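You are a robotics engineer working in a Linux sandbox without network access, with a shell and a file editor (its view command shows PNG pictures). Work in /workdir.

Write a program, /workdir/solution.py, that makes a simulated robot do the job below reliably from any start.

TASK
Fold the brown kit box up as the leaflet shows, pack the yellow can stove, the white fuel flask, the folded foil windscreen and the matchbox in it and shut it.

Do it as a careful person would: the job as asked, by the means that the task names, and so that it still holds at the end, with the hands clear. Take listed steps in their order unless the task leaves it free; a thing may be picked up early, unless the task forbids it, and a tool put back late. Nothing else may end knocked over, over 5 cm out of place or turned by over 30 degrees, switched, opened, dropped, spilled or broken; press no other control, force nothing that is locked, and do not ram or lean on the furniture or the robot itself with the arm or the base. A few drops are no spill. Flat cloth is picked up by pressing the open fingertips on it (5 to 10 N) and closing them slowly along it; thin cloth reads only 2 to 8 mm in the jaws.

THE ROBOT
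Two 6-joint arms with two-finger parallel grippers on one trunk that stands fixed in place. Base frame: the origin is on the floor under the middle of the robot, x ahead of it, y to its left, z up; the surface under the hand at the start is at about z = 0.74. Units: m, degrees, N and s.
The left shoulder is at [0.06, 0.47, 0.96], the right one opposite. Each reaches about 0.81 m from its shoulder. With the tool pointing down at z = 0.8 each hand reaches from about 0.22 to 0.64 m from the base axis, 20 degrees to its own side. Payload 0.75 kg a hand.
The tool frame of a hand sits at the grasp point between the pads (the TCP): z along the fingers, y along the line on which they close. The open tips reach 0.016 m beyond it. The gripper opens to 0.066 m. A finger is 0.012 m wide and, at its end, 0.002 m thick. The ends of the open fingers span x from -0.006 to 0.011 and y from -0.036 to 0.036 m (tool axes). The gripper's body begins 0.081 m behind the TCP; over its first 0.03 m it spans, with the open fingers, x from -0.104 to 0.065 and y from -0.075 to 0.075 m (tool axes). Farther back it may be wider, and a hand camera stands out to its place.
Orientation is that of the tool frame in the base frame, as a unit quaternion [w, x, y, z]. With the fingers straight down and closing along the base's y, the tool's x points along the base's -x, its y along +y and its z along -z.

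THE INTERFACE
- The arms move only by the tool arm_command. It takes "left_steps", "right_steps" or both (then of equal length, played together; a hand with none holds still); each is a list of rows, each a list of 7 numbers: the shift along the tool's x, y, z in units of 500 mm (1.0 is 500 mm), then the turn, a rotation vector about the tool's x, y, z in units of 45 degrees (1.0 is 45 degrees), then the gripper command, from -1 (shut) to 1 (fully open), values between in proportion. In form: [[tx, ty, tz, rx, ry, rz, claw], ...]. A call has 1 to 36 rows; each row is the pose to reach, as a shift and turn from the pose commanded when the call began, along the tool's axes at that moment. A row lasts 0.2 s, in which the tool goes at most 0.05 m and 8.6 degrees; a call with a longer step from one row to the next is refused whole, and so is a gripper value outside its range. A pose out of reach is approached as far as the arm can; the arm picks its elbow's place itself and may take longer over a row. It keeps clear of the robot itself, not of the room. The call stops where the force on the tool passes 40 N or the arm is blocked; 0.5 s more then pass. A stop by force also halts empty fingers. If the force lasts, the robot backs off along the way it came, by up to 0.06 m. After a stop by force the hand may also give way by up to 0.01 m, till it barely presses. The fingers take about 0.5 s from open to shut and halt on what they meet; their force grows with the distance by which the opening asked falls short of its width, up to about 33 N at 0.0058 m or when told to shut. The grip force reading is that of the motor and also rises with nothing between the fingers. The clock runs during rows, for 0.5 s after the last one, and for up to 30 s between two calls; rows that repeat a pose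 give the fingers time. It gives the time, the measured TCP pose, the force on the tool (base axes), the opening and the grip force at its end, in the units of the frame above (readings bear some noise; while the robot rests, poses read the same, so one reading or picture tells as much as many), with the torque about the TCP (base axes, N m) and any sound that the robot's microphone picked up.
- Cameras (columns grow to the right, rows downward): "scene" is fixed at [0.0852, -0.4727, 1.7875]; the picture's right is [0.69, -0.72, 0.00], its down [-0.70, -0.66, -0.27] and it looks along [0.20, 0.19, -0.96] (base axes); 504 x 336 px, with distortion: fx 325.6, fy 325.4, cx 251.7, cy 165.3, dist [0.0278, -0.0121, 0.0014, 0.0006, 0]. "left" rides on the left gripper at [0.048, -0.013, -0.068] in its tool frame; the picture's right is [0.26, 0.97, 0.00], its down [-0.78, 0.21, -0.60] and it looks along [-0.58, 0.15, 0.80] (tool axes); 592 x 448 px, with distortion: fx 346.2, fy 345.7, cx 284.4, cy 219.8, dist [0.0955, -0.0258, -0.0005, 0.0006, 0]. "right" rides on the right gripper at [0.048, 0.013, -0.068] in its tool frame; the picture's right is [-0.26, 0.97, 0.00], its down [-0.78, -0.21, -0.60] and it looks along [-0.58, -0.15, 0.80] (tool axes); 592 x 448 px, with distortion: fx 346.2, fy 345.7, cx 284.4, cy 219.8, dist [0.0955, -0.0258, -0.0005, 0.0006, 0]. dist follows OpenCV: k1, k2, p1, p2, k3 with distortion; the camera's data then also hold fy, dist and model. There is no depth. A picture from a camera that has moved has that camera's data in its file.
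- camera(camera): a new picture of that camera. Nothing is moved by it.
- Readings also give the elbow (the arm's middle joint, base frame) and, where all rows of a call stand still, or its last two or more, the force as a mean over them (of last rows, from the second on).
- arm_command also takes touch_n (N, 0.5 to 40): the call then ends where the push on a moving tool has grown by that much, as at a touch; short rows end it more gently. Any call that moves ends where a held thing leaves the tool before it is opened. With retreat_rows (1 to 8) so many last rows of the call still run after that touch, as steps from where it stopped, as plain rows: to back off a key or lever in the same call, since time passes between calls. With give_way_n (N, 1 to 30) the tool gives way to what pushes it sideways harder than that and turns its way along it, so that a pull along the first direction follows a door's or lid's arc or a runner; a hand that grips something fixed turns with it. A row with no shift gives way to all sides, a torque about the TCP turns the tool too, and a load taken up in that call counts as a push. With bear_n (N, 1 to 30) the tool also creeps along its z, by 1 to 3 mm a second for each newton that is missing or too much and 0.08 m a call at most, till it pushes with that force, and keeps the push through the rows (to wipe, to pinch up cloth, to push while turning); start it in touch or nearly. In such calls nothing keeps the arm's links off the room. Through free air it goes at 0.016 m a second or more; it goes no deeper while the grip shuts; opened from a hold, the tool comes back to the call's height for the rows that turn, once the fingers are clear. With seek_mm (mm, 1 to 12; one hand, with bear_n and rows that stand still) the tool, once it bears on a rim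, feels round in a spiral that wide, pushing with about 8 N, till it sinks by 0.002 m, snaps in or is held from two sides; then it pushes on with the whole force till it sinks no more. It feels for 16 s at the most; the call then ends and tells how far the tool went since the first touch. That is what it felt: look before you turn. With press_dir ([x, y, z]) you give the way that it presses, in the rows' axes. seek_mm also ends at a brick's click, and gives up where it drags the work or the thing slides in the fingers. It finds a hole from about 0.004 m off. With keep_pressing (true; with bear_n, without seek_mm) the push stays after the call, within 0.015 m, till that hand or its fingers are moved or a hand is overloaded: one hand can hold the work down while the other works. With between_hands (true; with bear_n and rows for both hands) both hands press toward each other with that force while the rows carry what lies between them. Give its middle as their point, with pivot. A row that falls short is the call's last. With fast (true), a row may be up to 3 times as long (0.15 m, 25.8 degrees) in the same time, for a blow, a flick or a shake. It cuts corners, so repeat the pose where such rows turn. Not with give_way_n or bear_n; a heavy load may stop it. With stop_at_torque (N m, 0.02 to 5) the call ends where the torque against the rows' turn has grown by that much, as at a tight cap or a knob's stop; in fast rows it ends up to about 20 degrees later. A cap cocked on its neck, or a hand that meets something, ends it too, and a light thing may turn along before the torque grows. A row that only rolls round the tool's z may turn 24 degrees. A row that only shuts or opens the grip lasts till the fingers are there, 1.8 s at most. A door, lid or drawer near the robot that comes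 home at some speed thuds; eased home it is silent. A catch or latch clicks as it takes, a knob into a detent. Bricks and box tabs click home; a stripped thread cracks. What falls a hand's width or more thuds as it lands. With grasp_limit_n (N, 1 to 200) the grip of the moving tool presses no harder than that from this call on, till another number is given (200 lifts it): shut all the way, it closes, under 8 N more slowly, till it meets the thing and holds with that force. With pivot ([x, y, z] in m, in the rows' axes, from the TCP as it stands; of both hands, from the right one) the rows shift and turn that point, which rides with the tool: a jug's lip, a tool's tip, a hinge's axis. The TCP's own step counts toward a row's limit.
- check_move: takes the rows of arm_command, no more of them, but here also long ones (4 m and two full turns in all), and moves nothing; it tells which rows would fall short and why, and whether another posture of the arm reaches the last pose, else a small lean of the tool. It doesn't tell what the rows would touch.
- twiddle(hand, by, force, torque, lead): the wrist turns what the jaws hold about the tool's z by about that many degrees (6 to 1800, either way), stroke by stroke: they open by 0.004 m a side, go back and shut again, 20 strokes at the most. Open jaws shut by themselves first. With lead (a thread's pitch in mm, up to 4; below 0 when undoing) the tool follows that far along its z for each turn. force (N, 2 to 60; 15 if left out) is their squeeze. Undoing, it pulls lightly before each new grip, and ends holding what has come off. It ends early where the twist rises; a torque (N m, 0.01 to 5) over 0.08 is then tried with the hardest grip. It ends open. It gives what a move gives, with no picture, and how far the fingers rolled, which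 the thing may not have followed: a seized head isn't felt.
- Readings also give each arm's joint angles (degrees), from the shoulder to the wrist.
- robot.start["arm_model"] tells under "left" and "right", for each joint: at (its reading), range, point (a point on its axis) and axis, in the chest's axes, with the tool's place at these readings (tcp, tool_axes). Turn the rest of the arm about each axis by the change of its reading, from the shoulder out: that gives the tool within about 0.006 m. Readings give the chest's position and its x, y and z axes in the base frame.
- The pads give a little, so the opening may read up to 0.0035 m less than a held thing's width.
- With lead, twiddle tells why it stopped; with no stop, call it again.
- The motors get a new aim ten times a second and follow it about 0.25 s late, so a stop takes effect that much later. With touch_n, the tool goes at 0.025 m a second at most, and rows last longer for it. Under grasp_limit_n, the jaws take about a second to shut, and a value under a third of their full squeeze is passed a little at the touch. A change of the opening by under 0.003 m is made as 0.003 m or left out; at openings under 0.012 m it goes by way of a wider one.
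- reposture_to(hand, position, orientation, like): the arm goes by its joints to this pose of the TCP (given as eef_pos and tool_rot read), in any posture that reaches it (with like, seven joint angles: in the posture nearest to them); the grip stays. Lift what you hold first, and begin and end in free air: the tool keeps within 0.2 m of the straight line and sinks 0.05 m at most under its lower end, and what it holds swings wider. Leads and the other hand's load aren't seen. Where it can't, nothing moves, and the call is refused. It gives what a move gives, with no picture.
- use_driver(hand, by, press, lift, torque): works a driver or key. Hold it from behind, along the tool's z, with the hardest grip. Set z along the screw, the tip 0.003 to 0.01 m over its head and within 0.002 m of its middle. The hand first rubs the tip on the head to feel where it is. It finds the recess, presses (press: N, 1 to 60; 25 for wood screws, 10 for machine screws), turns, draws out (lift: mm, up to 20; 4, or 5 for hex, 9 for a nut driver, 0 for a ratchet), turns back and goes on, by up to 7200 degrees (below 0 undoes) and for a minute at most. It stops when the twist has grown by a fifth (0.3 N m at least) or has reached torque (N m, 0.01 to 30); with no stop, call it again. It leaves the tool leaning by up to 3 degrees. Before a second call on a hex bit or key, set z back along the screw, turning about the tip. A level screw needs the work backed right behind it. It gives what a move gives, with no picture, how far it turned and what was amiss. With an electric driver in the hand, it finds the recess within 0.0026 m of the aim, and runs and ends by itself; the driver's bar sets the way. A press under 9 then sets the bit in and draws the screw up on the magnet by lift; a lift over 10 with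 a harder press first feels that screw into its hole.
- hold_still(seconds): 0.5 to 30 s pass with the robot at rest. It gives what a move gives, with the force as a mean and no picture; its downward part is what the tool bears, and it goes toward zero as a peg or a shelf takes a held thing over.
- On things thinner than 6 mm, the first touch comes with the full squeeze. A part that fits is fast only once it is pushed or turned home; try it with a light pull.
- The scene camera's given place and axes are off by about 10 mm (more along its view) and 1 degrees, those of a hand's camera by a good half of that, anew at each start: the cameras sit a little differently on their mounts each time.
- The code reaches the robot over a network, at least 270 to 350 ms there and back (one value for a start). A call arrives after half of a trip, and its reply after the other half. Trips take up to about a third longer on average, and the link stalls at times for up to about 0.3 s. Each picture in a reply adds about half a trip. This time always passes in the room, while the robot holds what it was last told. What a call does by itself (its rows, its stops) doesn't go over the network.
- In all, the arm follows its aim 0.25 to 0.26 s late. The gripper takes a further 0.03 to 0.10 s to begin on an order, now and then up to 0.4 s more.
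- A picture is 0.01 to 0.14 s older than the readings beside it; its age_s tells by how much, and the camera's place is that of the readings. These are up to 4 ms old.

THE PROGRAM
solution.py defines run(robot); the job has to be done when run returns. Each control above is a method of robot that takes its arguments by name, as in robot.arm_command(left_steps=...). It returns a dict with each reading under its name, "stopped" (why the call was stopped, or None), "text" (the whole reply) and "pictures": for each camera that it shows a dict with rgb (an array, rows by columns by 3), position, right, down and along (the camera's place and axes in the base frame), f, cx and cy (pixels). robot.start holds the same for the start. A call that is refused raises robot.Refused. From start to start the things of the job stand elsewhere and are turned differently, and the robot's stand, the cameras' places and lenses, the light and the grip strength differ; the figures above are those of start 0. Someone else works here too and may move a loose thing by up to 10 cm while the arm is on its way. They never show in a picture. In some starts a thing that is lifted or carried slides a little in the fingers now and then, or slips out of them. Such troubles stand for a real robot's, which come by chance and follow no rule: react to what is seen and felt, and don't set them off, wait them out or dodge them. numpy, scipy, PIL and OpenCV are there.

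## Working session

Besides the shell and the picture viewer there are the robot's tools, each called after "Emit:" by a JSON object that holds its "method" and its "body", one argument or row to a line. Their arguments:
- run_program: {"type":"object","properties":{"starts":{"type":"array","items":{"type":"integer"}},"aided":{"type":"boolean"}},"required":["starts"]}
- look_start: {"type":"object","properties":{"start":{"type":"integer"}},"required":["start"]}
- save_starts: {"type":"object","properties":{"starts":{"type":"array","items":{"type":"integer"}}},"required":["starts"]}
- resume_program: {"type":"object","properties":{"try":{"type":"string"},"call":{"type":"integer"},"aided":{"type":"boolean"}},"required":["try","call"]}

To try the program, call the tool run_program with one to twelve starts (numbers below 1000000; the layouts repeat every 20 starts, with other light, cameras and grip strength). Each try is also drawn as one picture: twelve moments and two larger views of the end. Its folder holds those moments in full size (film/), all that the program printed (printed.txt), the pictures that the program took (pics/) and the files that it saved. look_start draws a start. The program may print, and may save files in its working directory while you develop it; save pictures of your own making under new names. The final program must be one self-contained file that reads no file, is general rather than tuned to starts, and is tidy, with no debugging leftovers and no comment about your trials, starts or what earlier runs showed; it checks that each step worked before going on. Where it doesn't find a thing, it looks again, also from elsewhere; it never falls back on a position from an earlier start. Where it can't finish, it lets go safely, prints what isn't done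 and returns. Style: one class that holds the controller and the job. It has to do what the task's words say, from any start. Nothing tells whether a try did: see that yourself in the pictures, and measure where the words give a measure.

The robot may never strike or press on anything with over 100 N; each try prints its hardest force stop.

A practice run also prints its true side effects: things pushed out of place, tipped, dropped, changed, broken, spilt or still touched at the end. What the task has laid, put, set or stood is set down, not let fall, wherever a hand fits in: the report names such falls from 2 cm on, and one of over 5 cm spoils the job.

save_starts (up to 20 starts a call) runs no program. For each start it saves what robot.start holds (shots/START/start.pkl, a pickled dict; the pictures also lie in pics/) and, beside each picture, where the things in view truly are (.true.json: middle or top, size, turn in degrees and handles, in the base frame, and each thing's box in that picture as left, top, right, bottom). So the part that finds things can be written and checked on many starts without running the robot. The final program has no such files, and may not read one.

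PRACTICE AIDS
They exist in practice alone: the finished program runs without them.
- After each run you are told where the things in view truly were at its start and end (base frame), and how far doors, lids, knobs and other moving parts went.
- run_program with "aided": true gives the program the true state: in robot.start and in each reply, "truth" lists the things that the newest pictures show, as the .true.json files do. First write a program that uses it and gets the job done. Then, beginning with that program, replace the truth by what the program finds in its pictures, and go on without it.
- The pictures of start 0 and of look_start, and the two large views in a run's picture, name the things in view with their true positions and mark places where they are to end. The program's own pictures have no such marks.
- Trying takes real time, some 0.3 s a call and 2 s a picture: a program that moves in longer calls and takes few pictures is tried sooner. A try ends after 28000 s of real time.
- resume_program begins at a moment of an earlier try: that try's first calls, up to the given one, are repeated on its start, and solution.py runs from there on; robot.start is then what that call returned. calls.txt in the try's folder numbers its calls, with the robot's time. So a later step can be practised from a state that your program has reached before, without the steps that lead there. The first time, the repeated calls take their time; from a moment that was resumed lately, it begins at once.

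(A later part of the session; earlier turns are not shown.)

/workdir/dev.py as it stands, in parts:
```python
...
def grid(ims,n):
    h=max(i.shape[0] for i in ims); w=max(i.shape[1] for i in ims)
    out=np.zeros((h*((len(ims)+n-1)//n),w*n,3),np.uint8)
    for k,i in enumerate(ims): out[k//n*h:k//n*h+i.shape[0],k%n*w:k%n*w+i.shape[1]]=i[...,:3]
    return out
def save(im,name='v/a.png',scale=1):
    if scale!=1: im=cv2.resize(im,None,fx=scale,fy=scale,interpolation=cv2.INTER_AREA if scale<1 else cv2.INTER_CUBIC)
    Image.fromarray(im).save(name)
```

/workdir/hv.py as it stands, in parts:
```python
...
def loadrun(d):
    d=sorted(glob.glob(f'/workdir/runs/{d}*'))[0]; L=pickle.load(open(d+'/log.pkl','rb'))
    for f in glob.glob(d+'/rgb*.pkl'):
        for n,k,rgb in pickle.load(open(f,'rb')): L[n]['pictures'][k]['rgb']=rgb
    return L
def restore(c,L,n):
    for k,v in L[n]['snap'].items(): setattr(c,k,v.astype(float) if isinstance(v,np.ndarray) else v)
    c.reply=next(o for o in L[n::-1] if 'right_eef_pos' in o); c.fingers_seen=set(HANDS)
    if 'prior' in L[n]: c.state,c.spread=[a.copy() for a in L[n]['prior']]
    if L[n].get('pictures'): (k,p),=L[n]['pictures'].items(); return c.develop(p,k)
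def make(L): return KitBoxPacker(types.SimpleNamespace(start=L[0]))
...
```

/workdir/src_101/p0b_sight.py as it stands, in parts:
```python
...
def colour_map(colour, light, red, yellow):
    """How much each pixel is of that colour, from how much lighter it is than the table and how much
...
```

Emit:
{"method": "run_program", "body": {
  "starts": [32,29,67],
  "aided": true
}}

```text
start 32: the program ran to its end; ended at 447 s after 229 calls; force stops 0; side effects: none; picture: runs/102_start32/film.png
truly, at the start (base frame, m): brown kit box middle [0.474, -0.259, 0.741], turned 157.0 degrees; yellow can stove middle [0.598, 0.076, 0.772], turned -105.0 degrees; brown kit box inside top [0.473, -0.261, 0.743], turned 157.0 degrees; white fuel flask middle [0.501, 0.061, 0.761], turned -105.0 degrees; folded foil windscreen middle [0.419, 0.083, 0.758], turned -105.0 degrees; matchbox middle [0.576, -0.006, 0.757], turned -15.0 degrees; brown kit box right side middle [0.36, -0.211, 0.741], turned to 0.0 degrees (shut 90.0, open 0.0); brown kit box right back ear middle [0.313, -0.324, 0.741], turned to 0.0 degrees (shut 90.0, open 0.0); brown kit box right front ear middle [0.408, -0.099, 0.741], turned to -0.0 degrees (shut 90.0, open 0.0); kit goods board middle [0.506, 0.059, 0.75], turned -105.0 degrees; brown kit box back wall middle [0.426, -0.373, 0.741], turned to -0.0 degrees (shut 90.0, open 0.0); brown kit box front wall middle [0.522, -0.146, 0.741], turned to -0.0 degrees (shut 90.0, open 0.0); brown kit box wall top middle [0.533, -0.118, 0.741], turned to -0.0 degrees (shut 90.0, open 0.0); brown kit box inner wall middle [0.545, -0.091, 0.741], turned to -0.0 degrees (shut 90.0, open 0.0); brown kit box right lid wing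 middle [0.275, -0.441, 0.741], turned to 0.0 degrees (shut 90.0, open 0.0); brown kit box left side middle [0.587, -0.307, 0.741], turned to 0.0 degrees (shut 90.0, open 0.0)
truly, at the end (base frame, m): brown kit box middle [0.422, -0.385, 0.741], turned 171.0 degrees; yellow can stove middle [0.367, -0.419, 0.766], turned 28.0 degrees; brown kit box inside top [0.422, -0.387, 0.743], turned 171.0 degrees; white fuel flask middle [0.448, -0.433, 0.755], turned 172.0 degrees; folded foil windscreen middle [0.459, -0.356, 0.752], turned 171.0 degrees; matchbox middle [0.375, -0.342, 0.751], turned 170.0 degrees; brown kit box right side middle [0.3, -0.366, 0.742], turned to 0.0 degrees (shut 90.0, open 0.0); brown kit box front wall middle [0.44, -0.263, 0.742], turned to 0.0 degrees (shut 90.0, open 0.0); brown kit box right front ear middle [0.319, -0.245, 0.742], turned to 0.0 degrees (shut 90.0, open 0.0); brown kit box back wall middle [0.403, -0.507, 0.741], turned to 0.0 degrees (shut 90.0, open 0.0); brown kit box right back ear middle [0.282, -0.487, 0.742], turned to 0.0 degrees (shut 90.0, open 0.0); brown kit box wall top middle [0.445, -0.234, 0.742], turned to 0.0 degrees (shut 90.0, open 0.0); brown kit box left side middle [0.544, -0.404, 0.742], turned to 0.0 degrees (shut 90.0, open 0.0); brown kit box inner wall middle [0.449, -0.205, 0.742], turned to 0.0 degrees (shut 90.0, open 0.0); brown kit box left front ear middle [0.562, -0.282, 0.742], turned to 0.0 degrees (shut 90.0, open 0.0); brown kit box left back ear middle [0.525, -0.525, 0.742], turned to 0.0 degrees (shut 90.0, open 0.0)
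truly, parts that move: brown kit box right side turns from 90 (shut) to 0 (open) degrees: 0 at the start, 0 to 0 on the way, 0 at the end; brown kit box right back ear turns from 90 (shut) to 0 (open) degrees: 0 at the start, 0 to 0 on the way, 0 at the end; brown kit box right front ear turns from 90 (shut) to 0 (open) degrees: -0 at the start, -0 to -0 on the way, 0 at the end; brown kit box back wall turns from 90 (shut) to 0 (open) degrees: -0 at the start, -0 to -0 on the way, 0 at the end; brown kit box front wall turns from 90 (shut) to 0 (open) degrees: -0 at the start, -0 to -0 on the way, 0 at the end; brown kit box wall top turns from 90 (shut) to 0 (open) degrees: -0 at the start, -0 to -0 on the way, 0 at the end; brown kit box inner wall turns from 90 (shut) to 0 (open) degrees: -0 at the start, -0 to -0 on the way, 0 at the end; brown kit box right lid wing turns from 90 (shut) to 0 (open) degrees: 0 at the start, 0 to 0 on the way, 0 at the end
done

start 29: the program ran to its end; ended at 543 s after 272 calls; force stops 0; side effects: none; picture: runs/102_start29/film.png
truly, at the start (base frame, m): brown kit box middle [0.449, -0.284, 0.741], turned 179.0 degrees; yellow can stove middle [0.558, 0.228, 0.772], turned -50.0 degrees; brown kit box inside top [0.449, -0.286, 0.743], turned 179.0 degrees; white fuel flask middle [0.516, 0.139, 0.761], turned -50.0 degrees; folded foil windscreen middle [0.451, 0.084, 0.758], turned -50.0 degrees; matchbox middle [0.613, 0.163, 0.757], turned 40.0 degrees; brown kit box right side middle [0.325, -0.282, 0.741], turned to 0.0 degrees (shut 90.0, open 0.0); brown kit box front wall middle [0.451, -0.161, 0.741], turned to -0.0 degrees (shut 90.0, open 0.0); brown kit box wall top middle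 [0.452, -0.131, 0.741], turned to -0.0 degrees (shut 90.0, open 0.0); brown kit box inner wall middle [0.452, -0.101, 0.741], turned to -0.0 degrees (shut 90.0, open 0.0); brown kit box right back ear middle [0.323, -0.404, 0.741], turned to 0.0 degrees (shut 90.0, open 0.0); brown kit box left front ear middle [0.574, -0.164, 0.741], turned to -0.0 degrees (shut 90.0, open 0.0); brown kit box back wall middle [0.446, -0.407, 0.741], turned to -0.0 degrees (shut 90.0, open 0.0); brown kit box left side middle [0.572, -0.286, 0.741], turned to 0.0 degrees (shut 90.0, open 0.0); brown kit box left back ear middle [0.569, -0.409, 0.741], turned to 0.0 degrees (shut 90.0, open 0.0); brown kit box right lid wing middle [0.331, -0.526, 0.741], turned to 0.0 degrees (shut 90.0, open 0.0)
truly, at the end (base frame, m): brown kit box middle [0.412, -0.356, 0.741], turned -177.0 degrees; yellow can stove middle [0.364, -0.4, 0.766], turned 58.0 degrees; brown kit box inside top [0.412, -0.357, 0.743], turned -177.0 degrees; white fuel flask middle [0.447, -0.396, 0.755], turned 1.0 degrees; folded foil windscreen middle [0.441, -0.323, 0.752], turned 3.0 degrees; matchbox middle [0.359, -0.325, 0.751], turned -178.0 degrees; brown kit box right side middle [0.289, -0.362, 0.742], turned to 0.0 degrees (shut 90.0, open 0.0); brown kit box front wall middle [0.406, -0.233, 0.742], turned to 0.0 degrees (shut 90.0, open 0.0); brown kit box right front ear middle [0.283, -0.239, 0.742], turned to 0.0 degrees (shut 90.0, open 0.0); brown kit box wall top middle [0.404, -0.203, 0.742], turned to 0.0 degrees (shut 90.0, open 0.0); brown kit box back wall middle [0.418, -0.479, 0.741], turned to 0.0 degrees (shut 90.0, open 0.0); brown kit box right back ear middle [0.295, -0.484, 0.742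], turned to 0.0 degrees (shut 90.0, open 0.0); brown kit box inner wall middle [0.403, -0.173, 0.742], turned to 0.0 degrees (shut 90.0, open 0.0); brown kit box left side middle [0.535, -0.35, 0.742], turned to 0.0 degrees (shut 90.0, open 0.0); brown kit box left front ear middle [0.529, -0.227, 0.742], turned to 0.0 degrees (shut 90.0, open 0.0); brown kit box left back ear middle [0.541, -0.472, 0.742], turned to 0.0 degrees (shut 90.0, open 0.0)
truly, parts that move: brown kit box right side turns from 90 (shut) to 0 (open) degrees: 0 at the start, 0 to 0 on the way, 0 at the end; brown kit box front wall turns from 90 (shut) to 0 (open) degrees: -0 at the start, -0 to -0 on the way, 0 at the end; brown kit box wall top turns from 90 (shut) to 0 (open) degrees: -0 at the start, -0 to -0 on the way, 0 at the end; brown kit box inner wall turns from 90 (shut) to 0 (open) degrees: -0 at the start, -0 to -0 on the way, 0 at the end; brown kit box right back ear turns from 90 (shut) to 0 (open) degrees: 0 at the start, 0 to 0 on the way, 0 at the end; brown kit box left front ear turns from 90 (shut) to 0 (open) degrees: -0 at the start, -0 to -0 on the way, 0 at the end; brown kit box back wall turns from 90 (shut) to 0 (open) degrees: -0 at the start, -0 to -0 on the way, 0 at the end; brown kit box left side turns from 90 (shut) to 0 (open) degrees: 0 at the start, 0 to 0 on the way, 0 at the end
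done

start 67: the program ran to its end; ended at 741 s after 363 calls; force stops 0; side effects: none; picture: runs/102_start67/film.png
truly, at the start (base frame, m): brown kit box middle [0.358, -0.228, 0.741], turned -165.0 degrees; yellow can stove middle [0.508, 0.048, 0.772], turned 138.0 degrees; brown kit box inside top [0.359, -0.23, 0.743], turned -165.0 degrees; white fuel flask middle [0.538, 0.142, 0.761], turned 138.0 degrees; folded foil windscreen middle [0.595, 0.205, 0.758], turned 138.0 degrees; matchbox middle [0.445, 0.105, 0.757], turned -132.0 degrees; kit goods board middle [0.535, 0.138, 0.75], turned 138.0 degrees; brown kit box right front ear middle [0.208, -0.14, 0.741], turned to -0.0 degrees (shut 90.0, open 0.0); brown kit box front wall middle [0.327, -0.109, 0.741], turned to -0.0 degrees (shut 90.0, open 0.0); brown kit box wall top middle [0.32, -0.08, 0.741], turned to -0.0 degrees (shut 90.0, open 0.0); brown kit box inner wall middle [0.312, -0.051, 0.741], turned to -0.0 degrees (shut 90.0, open 0.0); brown kit box right side middle [0.239, -0.259, 0.741], turned to -0.0 degrees (shut 90.0, open 0.0); brown kit box left front ear middle [0.446, -0.078, 0.741], turned to -0.0 degrees (shut 90.0, open 0.0); brown kit box left side middle [0.477, -0.197, 0.741], turned to 0.0 degrees (shut 90.0, open 0.0); brown kit box right back ear middle [0.27, -0.378, 0.741], turned to 0.0 degrees (shut 90.0, open 0.0); brown kit box back wall middle [0.389, -0.347, 0.741], turned to -0.0 degrees (shut 90.0, open 0.0)
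truly, at the end (base frame, m): brown kit box middle [0.376, -0.374, 0.741], turned -170.0 degrees; yellow can stove middle [0.508, 0.048, 0.772], turned 138.0 degrees; brown kit box inside top [0.377, -0.376, 0.743], turned -170.0 degrees; white fuel flask middle [0.413, -0.412, 0.755], turned -169.0 degrees; folded foil windscreen middle [0.253, -0.057, 0.749], turned 119.0 degrees; matchbox middle [0.321, -0.348, 0.751], turned -170.0 degrees; brown kit box inner wall middle [0.346, -0.194, 0.742], turned to 0.0 degrees (shut 90.0, open 0.0); brown kit box wall top middle [0.351, -0.223, 0.742], turned to 0.0 degrees (shut 90.0, open 0.0); brown kit box front wall middle [0.356, -0.253, 0.742], turned to 0.0 degrees (shut 90.0, open 0.0); brown kit box right front ear middle [0.235, -0.274, 0.742], turned to 0.0 degrees (shut 90.0, open 0.0); brown kit box left front ear middle [0.477, -0.233, 0.742], turned to 0.0 degrees (shut 90.0, open 0.0); brown kit box right side middle [0.255, -0.395, 0.742], turned to 0.0 degrees (shut 90.0, open 0.0); kit goods board middle [0.535, 0.138, 0.75], turned 138.0 degrees; brown kit box left side middle [0.498, -0.353, 0.742], turned to 0.0 degrees (shut 90.0, open 0.0)
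truly, parts that move: brown kit box right front ear turns from 90 (shut) to 0 (open) degrees: -0 at the start, -0 to -0 on the way, 0 at the end; brown kit box front wall turns from 90 (shut) to 0 (open) degrees: -0 at the start, -0 to -0 on the way, 0 at the end; brown kit box wall top turns from 90 (shut) to 0 (open) degrees: -0 at the start, -0 to -0 on the way, 0 at the end; brown kit box inner wall turns from 90 (shut) to 0 (open) degrees: -0 at the start, -0 to -0 on the way, 0 at the end; brown kit box right side turns from 90 (shut) to 0 (open) degrees: -0 at the start, -0 to -0 on the way, 0 at the end; brown kit box left front ear turns from 90 (shut) to 0 (open) degrees: -0 at the start, -0 to -0 on the way, 0 at the end; brown kit box left side turns from 90 (shut) to 0 (open) degrees: 0 at the start, 0 to 0 on the way, 0 at the end; brown kit box right back ear turns from 90 (shut) to 0 (open) degrees: 0 at the start, 0 to 0 on the way, 0 at the end
TROUBLE the goods are not all packed
```

```bash
cd /workdir; for d in runs/102*; do echo == $d; sed -n '12,$p' $d/out.txt | sed 's/ b\[.*\]-*[0-9]* *//; s/ F\[[^]]*\]//; s/ at [^ ]*//' | cut -c1-100 | head -90 | tr '\n' ';'; echo; done
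```

```text
== runs/102_start29
V#31 l 0.92 p-5,11,2 e-5.1,11.4,1.6 ;V#33 l 0.90 p-5,11,2 e-5.1,11.4,1.6 ;V#36 r 0.92 p-5,11,2 e-4.9,11.2,1.6 ;WRONG place;V#36 r 0.92 p0,0,0 e-4.5,10.2,1.4 ;#43 slid e[-2 3 1] w0.0/22;V#46 r 0.72! p-20,-18,2 e-2.9,-24.3,1.6 ;V#46 r 0.89 p-20,-18,2 e-4.7,10.6,1.5 ;WRONG place;V#46 r 0.89 p0,0,0 e-4.4,9.8,1.4 ;#46 STEP pack e[-1 0 0] w66.0/0;V#48 r 0.91 p-4,10,1 e-4.2,10.3,1.5 ;WRONG place;V#48 r 0.91 p0,0,0 e-3.9,9.5,1.4 ;G#57 stove 0.72 e4,3,42;G#57 flask 0.78 e-0,2,0;G#57 matchbox 0.55 e1,1,2;G#57 windscreen 0.33 e-2,1,2;G#59 windscreen 0.60 e-1,3,2;G#61 stove 0.79 e-4,7,42;#66 down e[0 1 6] w66.0/0;#67 gripped e[-1 1 4] w56.3/9;#75 set e[1 -1 -1] w56.3/8;V#80 r 0.93 p-4,10,1 e-3.4,9.9,1.3 ;WRONG place;V#80 r 0.93 p0,0,0 e-3.2,9.2,1.3 ;G#83 stove 0.69 e-1,1,-86;#88 down e[1 3 8] w66.0/0;V#93 r 0.93 p-3,9,1 e-3.5,9.5,1.3 ;WRONG place;V#93 r 0.93 p0,0,0 e-3.3,8.8,1.2 ;G#97 stove 0.14 e32,-252,-86;G#97 stove 0.12 e25,-271,-86;G#97 stove 0.12 e25,-290,-86;G#97 flask 0.16 e-183,-434,-52;G#97 flask 0.11 e-100,-557,-40;G#97 flask 0.11 e-161,-498,32;G#97 matchbox 0.19 e-263,-501,32;G#97 matchbox 0.19 e-253,-465,34;G#97 matchbox 0.18 e-190,-588,48;G#97 windscreen 0.14 e-118,-357,-28;G#97 windscreen 0.13 e-118,-396,-62;G#97 windscreen 0.09 e-116,-429,12;G#106 stove 0.65 e1,-0,-86;G#106 flask 0.79 e-0,1,0;G#106 matchbox 0.55 e2,1,2;G#106 windscreen 0.35 e-1,0,2;G#108 windscreen 0.60 e-0,2,2;V#111 r 0.94 p-3,9,1 e-3.5,9.2,1.3 ;WRONG place;V#111 r 0.94 p0,0,0 e-3.3,8.5,1.2 ;G#114 stove 0.72 e-0,1,-86;#117 down e[-1 1 -2] w66.0/0;#118 gripped e[-1 -0 -4] w56.3/9;#125 set e[-3 -2 -2] w56.3/8;G#130 windscreen 0.46 e-0,2,2;#135 down e[1 -2 7] w57.1/0F~2 z-1 ;V#140 r 0.93 p-3,9,1 e-2.9,9.2,1.1 ;WRONG place;V#140 r 0.93 p0,0,0 e-2.7,8.6,1.1 ;G#144 stove 0.58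 e3,0,-66;G#144 flask 0.25 e-129,-562,-8;G#146 flask 0.20 e-117,-531,-36;G#146 flask 0.21 e-171,-516,10;G#146 flask 0.15 e-183,-417,-52;G#146 matchbox 0.19 e-268,-505,32;G#146 matchbox 0.19 e-258,-472,34;G#146 matchbox 0.18 e-201,-590,52;G#146 windscreen 0.12 e-110,-358,56;G#146 windscreen 0.16 e-61,-510,-8;G#146 windscreen 0.18 e-102,-461,2;G#155 flask 0.78 e0,1,0;G#155 matchbox 0.54 e2,0,2;G#155 windscreen 0.32 e-0,0,2;G#157 windscreen 0.60 e-0,2,2;G#159 windscreen 0.46 e1,2,2;#163 down e[-1 2 -0] w57.1/0F~2 z-1 ;#164 gripped e[-0 3 -2] w39.1/3F~2 z-1 ;#168 set e[-1 3 -2] w39.1/3;V#173 r 0.94 p-3,9,1 e-2.7,8.7,1.1 ;WRONG place;V#173 r 0.94 p0,0,0 e-2.5,8.1,1.0 ;G#175 windscreen 0.78 e1,-0,0;#180 down e[1 0 1] w58.0/0;#181 gripped e[1 -0 0] w38.6/6;#188 set e[-1 -4 1] w38.8/6;G#193 flask 0.77 e0,2,0;#196 down e[-1 -0 -0] w63.1/0;#197 gripped e[-3 0 -2] w45.6/8;#205 set e[1 2 -2] w45.6/7;
== runs/102_start32
V#31 l 0.91 p1,-2,-0 e1.3,-2.5,-0.4 ;V#33 l 0.91 p1,-2,-0 e1.3,-2.4,-0.4 ;V#36 r 0.86 p1,-2,-0 e2.2,-2.8,-0.2 ;#44 slid e[0 6 0] w0.0/18;V#47 r 0.72! p-16,-33,-1 e-13.4,-41.8,-0.1 ;V#47 r 0.87 p-16,-33,-1 e2.0,-1.9,-0.2 ;#55 slid e[-4 4 -0] w0.0/20;V#58 r 0.88 p2,-4,-1 e3.1,-2.6,-0.6 ;#66 slid e[3 -2 1] w0.0/20;V#69 r 0.87 p-16,-4,3 e1.7,-2.2,-0.1 ;#69 STEP pack e[1 -1 -1] w66.0/0;V#71 r 0.88 p2,-2,-0 e3.8,-2.2,-0.3 ;G#80 stove 0.71 e1,-1,-83;G#80 flask 0.77 e0,-2,-1;G#80 matchbox 0.68 e0,-1,-1;G#80 windscreen 0.45 e1,-1,-1;G#82 windscreen 0.69 e1,-1,-1;G#84 windscreen 0.79 e1,0,-1;#89 down e[1 -1 3] w58.1/0;#90 gripped e[-0 1 -0] w38.8/4;#97 set e[-2 2 -0] w38.8/4;V#102 r 0.90 p4,-2,-0 e3.1,-2.8,-0.2 ;G#104 windscreen 0.86 e-1,3,0;#109 down e[-1 -0 0] w58.1/0;#110 gripped e[-3 -2 -1] w38.8/5;#115 set e[-0 -0 1] w38.8/5;G#120 flask 0.85 e-0,0,1;#125 down e[-0 -0 4] w65.6/0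;#126 gripped e[-2 0 1] w45.6/7;#132 set e[1 -2 1] w45.6/7;V#137 r 0.88 p3,-3,-0 e3.4,-2.1,-0.2 ;G#139 flask 0.80 e-0,4,-1;#144 down e[0 -0 0] w65.6/0;#145 gripped e[-0 -2 -2] w45.6/7;#149 set e[-2 -1 -0] w45.6/6;G#154 stove 0.88 e0,-2,-83;#156 down e[-2 0 -3] w65.6/0;#157 gripped e[-1 0 -3] w57.1/8;#165 set e[-0 2 -2] w57.1/9;V#170 r 0.89 p3,-2,-0 e3.9,-1.7,-0.3 ;G#173 stove 0.77 e-2,2,-61;#178 down e[-2 1 -1] w65.6/0;#179 gripped e[-2 -0 -1] w56.4/9;#185 set e[-0 -1 -1] w56.4/9;G#189 matchbox 0.75 e-3,0,1;#194 down e[1 -0 2] w66.0/0;#196 gripped e[4 3 6] w52.7/6;#202 set e[2 2 3] w52.7/5;V#206 r 0.88 p4,-2,-0 e4.0,-2.0,-0.3 ;G#209 matchbox 0.73 e-1,2,1;#214 down e[-2 -1 1] w55.1/0;#215 gripped e[-3 -2 -1] w35.7/5;#221 set e[1 0 1] w35.7/4;V#225 r 0.89 p4,-2,-0 e3.7,-2.1,-0.2 ;G#229 stove 0.58 e-0,1,-36;G#229 flask 0.75 e2,1,0;G#229 matchbox 0.79 e-0,-0,0;G#229 windscreen 0.72 e-0,1,1;
== runs/102_start67
V#31 l 0.88 p-2,3,1 e-2.5,3.6,0.6 ;V#34 r 0.90 p-3,4,1 e-2.1,3.9,0.6 ;#42 slid e[-3 3 -0] w0.0/26;V#45 r 0.60! p3,-41,1 e11.3,-49.0,1.5 ;V#45 r 0.88 p3,-41,1 e-2.7,2.5,1.3 ;#51 slid e[5 10 0] w0.0/25;V#54 r 0.90 p-12,-7,1 e-2.5,3.0,0.9 ;#54 STEP pack e[-1 1 -0] w66.1/0;V#56 r 0.91 p-3,3,1 e-1.8,3.4,0.7 ;G#65 stove 0.63 e9,-5,34;G#65 flask 0.72 e10,-4,0;G#65 matchbox 0.48 e8,-4,2;G#67 matchbox 0.80 e6,-3,0;G#67 windscreen 0.35 e5,-3,2;G#69 windscreen 0.76 e7,-4,2;G#71 matchbox 0.76 e3,-5,0;#76 down e[-1 1 1] w53.9/0;#77 gripped e[-0 0 0] w35.7/3;#84 set e[0 0 1] w35.7/3;V#90 r 0.92 p-2,3,1 e-1.6,3.4,0.7 ;G#93 matchbox 0.78 e3,-2,0;#98 down e[3 1 3] w53.9/0;#99 gripped e[2 -2 0] w35.7/2;#106 set e[-1 -0 0] w36.0/3;G#111 flask 0.78 e9,-6,0;#116 down e[-1 -1 -1] w62.9/0;#117 gripped e[-0 -1 -4] w45.5/9;#124 set e[0 2 -2] w45.5/9;V#129 r 0.90 p-2,3,1 e-1.3,3.4,0.7 ;G#131 flask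 0.86 e5,-3,-1;#136 down e[1 0 4] w61.8/0;#137 gripped e[0 -1 1] w45.5/6;#143 set e[1 -0 1] w45.5/6;G#148 windscreen 0.72 e6,-3,2;#151 down e[-1 -1 -1] w57.1/0;#152 gripped e[-2 -2 -3] w38.9/3;V#158 r 0.89 p-1,3,1 e-1.6,3.5,0.7 ;G#162 stove 0.14 e-112,-457,34;G#162 stove 0.10 e-189,-405,34;G#162 stove 0.14 e-84,-449,34;G#162 flask 0.71 e8,-1,3;G#162 matchbox 0.79 e3,-3,0;G#162 windscreen 0.12 e-152,-590,-43;G#162 windscreen 0.13 e-144,-638,-37;G#162 windscreen 0.11 e-210,-610,11;G#171 stove 0.63 e9,-5,34;G#171 windscreen 0.36 e4,-3,-1;G#173 windscreen 0.76 e7,-3,-1;G#175 windscreen 0.70 e6,-3,-1;#180 down e[-0 -1 6] w56.8/0;#181 gripped e[-3 -0 1] w38.9/4;#188 set e[0 1 3] w38.9/3;V#193 r 0.91 p-2,3,1 e-1.4,3.5,0.7 ;G#195 windscreen 0.80 e5,-1,1;#200 down e[2 -0 3] w59.4/0;#201 gripped e[1 -2 -1] w0.0/0;V#205 r 0.91 p-1,3,1 e-1.0,3.6,0.7 ;G#209 stove 0.14 e-111,-456,34;G#209 stove 0.09 e-188,-403,34;G#209 stove 0.14 e-82,-449,34;G#209 flask 0.71 e7,-2,3;G#209 matchbox 0.77 e4,-3,0;G#209 windscreen 0.13 e195,-376,-17;G#209 windscreen 0.13 e187,-328,-21;G#209 windscreen 0.11 e135,-356,69;G#218 stove 0.63 e9,-5,34;G#218 windscreen 0.59 e8,-3,1;V#221 r 0.92 p-1,4,1 e-1.1,3.4,0.7 ;G#223 windscreen 0.72 e3,-1,3;V#225 r 0.93 p-1,3,1 e-0.9,3.2,0.7 ;G#229 stove 0.14 e-110,-456,34;G#229 stove 0.10 e-218,-396,34;G#229 stove 0.13 e-82,-449,34;G#229 flask 0.71 e8,-1,3;G#229 matchbox 0.76 e5,-3,0;G#229 windscreen 0.12 e189,-328,-21;G#229 windscreen 0.13 e196,-375,-15;G#229 windscreen 0.11 e130,-348,33;G#238 stove 0.63 e9,-5,34;G#238 windscreen 0.58 e7,-3,1;V#241 r 0.92 p-1,3,1 e-1.1,3.6,0.7 ;G#243 windscreen 0.72 e3,-1,3;V#245 r 0.91 p-1,4,1 e-1.2,3.5,0.7 ;G#249 stove 0.14 e-111,-456,34;G#249 stove 0.09 e-188,-403,34;G#249 stove 0.14 e-83,-449,34;G#249 flask 0.71 e8,-2,1;G#249 matchbox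 0.78 e4,-3,0;G#249 windscreen 0.12 e188,-328,-21;G#249 windscreen 0.11 e130,-348,33;
```

```bash
cd /workdir && python3 - <<'E'
from hv import *
L=loadrun('102_start29'); c=make(L); ims=[]
for n in (130,175,108):
    p=restore(c,L,n); ims.append(p['rgb'][::-1,::-1].copy())
    T=p['tones']-[np.percentile(p['tones'][::4,::4,0],85),*c.card_tone[p['hand']]]
    m=np.dstack([colour_map(k,*np.moveaxis(T,-1,0)) for k in('red','green','pale')]); ims.append(np.uint8(m*255)[::-1,::-1].copy())
ims=[cv2.resize(i,None,fx=.7,fy=.7,interpolation=cv2.INTER_AREA) for i in ims[0::2]+ims[1::2]]
save(grid(ims,3))
E
grep -h 'down\|gripped' runs/102_*/out.txt | grep down | sed 's/.*e\[//; s/\] F\[/ | /; s/\].*//' | tr '\n' ';'; sed -n '/#151 down/,/V#158/p' runs/102_start67/out.txt | cut -c1-200; python3 - <<'E'
from hv import *
L=loadrun('102_start67')
for n in range(152,156): o=L[n]; print(n,o['call'],o.get('stopped'),o['left_width'],o['left_eef_pos'],o.get('heard'))
E
```

```text
0 1 6 | 3 1 2;1 3 8 | 2 1 4;-1 1 -2 | -0 -0 3;1 -2 7 | -0 0 3;-1 2 -0 | -1 -1 2;1 0 1 | 2 1 4;-1 -0 -0 | 2 -1 3;-1 -2 -2 | 1 -0 3;1 1 6 | -9 4 6;0 3 1 | 1 1 4;1 -1 3 | 1 -1 4;-1 -0 0 | 0 1 3;-0 -0 4 | -0 -0 3;0 -0 0 | -0 2 4;-2 0 -3 | 0 -0 2;-2 1 -1 | 0 2 4;1 -0 2 | -12 -9 5;-2 -1 1 | -1 -2 2;-1 1 1 | -3 4 3;3 1 3 | 0 1 3;-1 -1 -1 | -4 3 4;1 0 4 | 0 2 3;-1 -1 -1 | 0 1 4;-0 -1 6 | 2 1 4;2 -0 3 | -3 -6 4;#151 down e[-1 -1 -1] F[0 1 4] w57.1/0 b[376 -374]10   
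#152 gripped e[-2 -2 -3] F[-0 1 4] w38.9/3 b[376 -374]10   
V#158 r 0.89 p-1,3,1 e-1.6,3.5,0.7 
152 arm_command None 0.0389 [0.5931, 0.2095, 0.769] None
153 arm_command stopped in row 6 (left hand): the held thing left the tool; the commanded pose is now the measured one 0.011 [0.5933, 0.2105, 0.8391] None
154 arm_command None 0.0658 [0.3245, 0.3066, 0.9671] None
155 reposture_to None 0.0658 [0.3225, 0.3072, 0.9608] None
```

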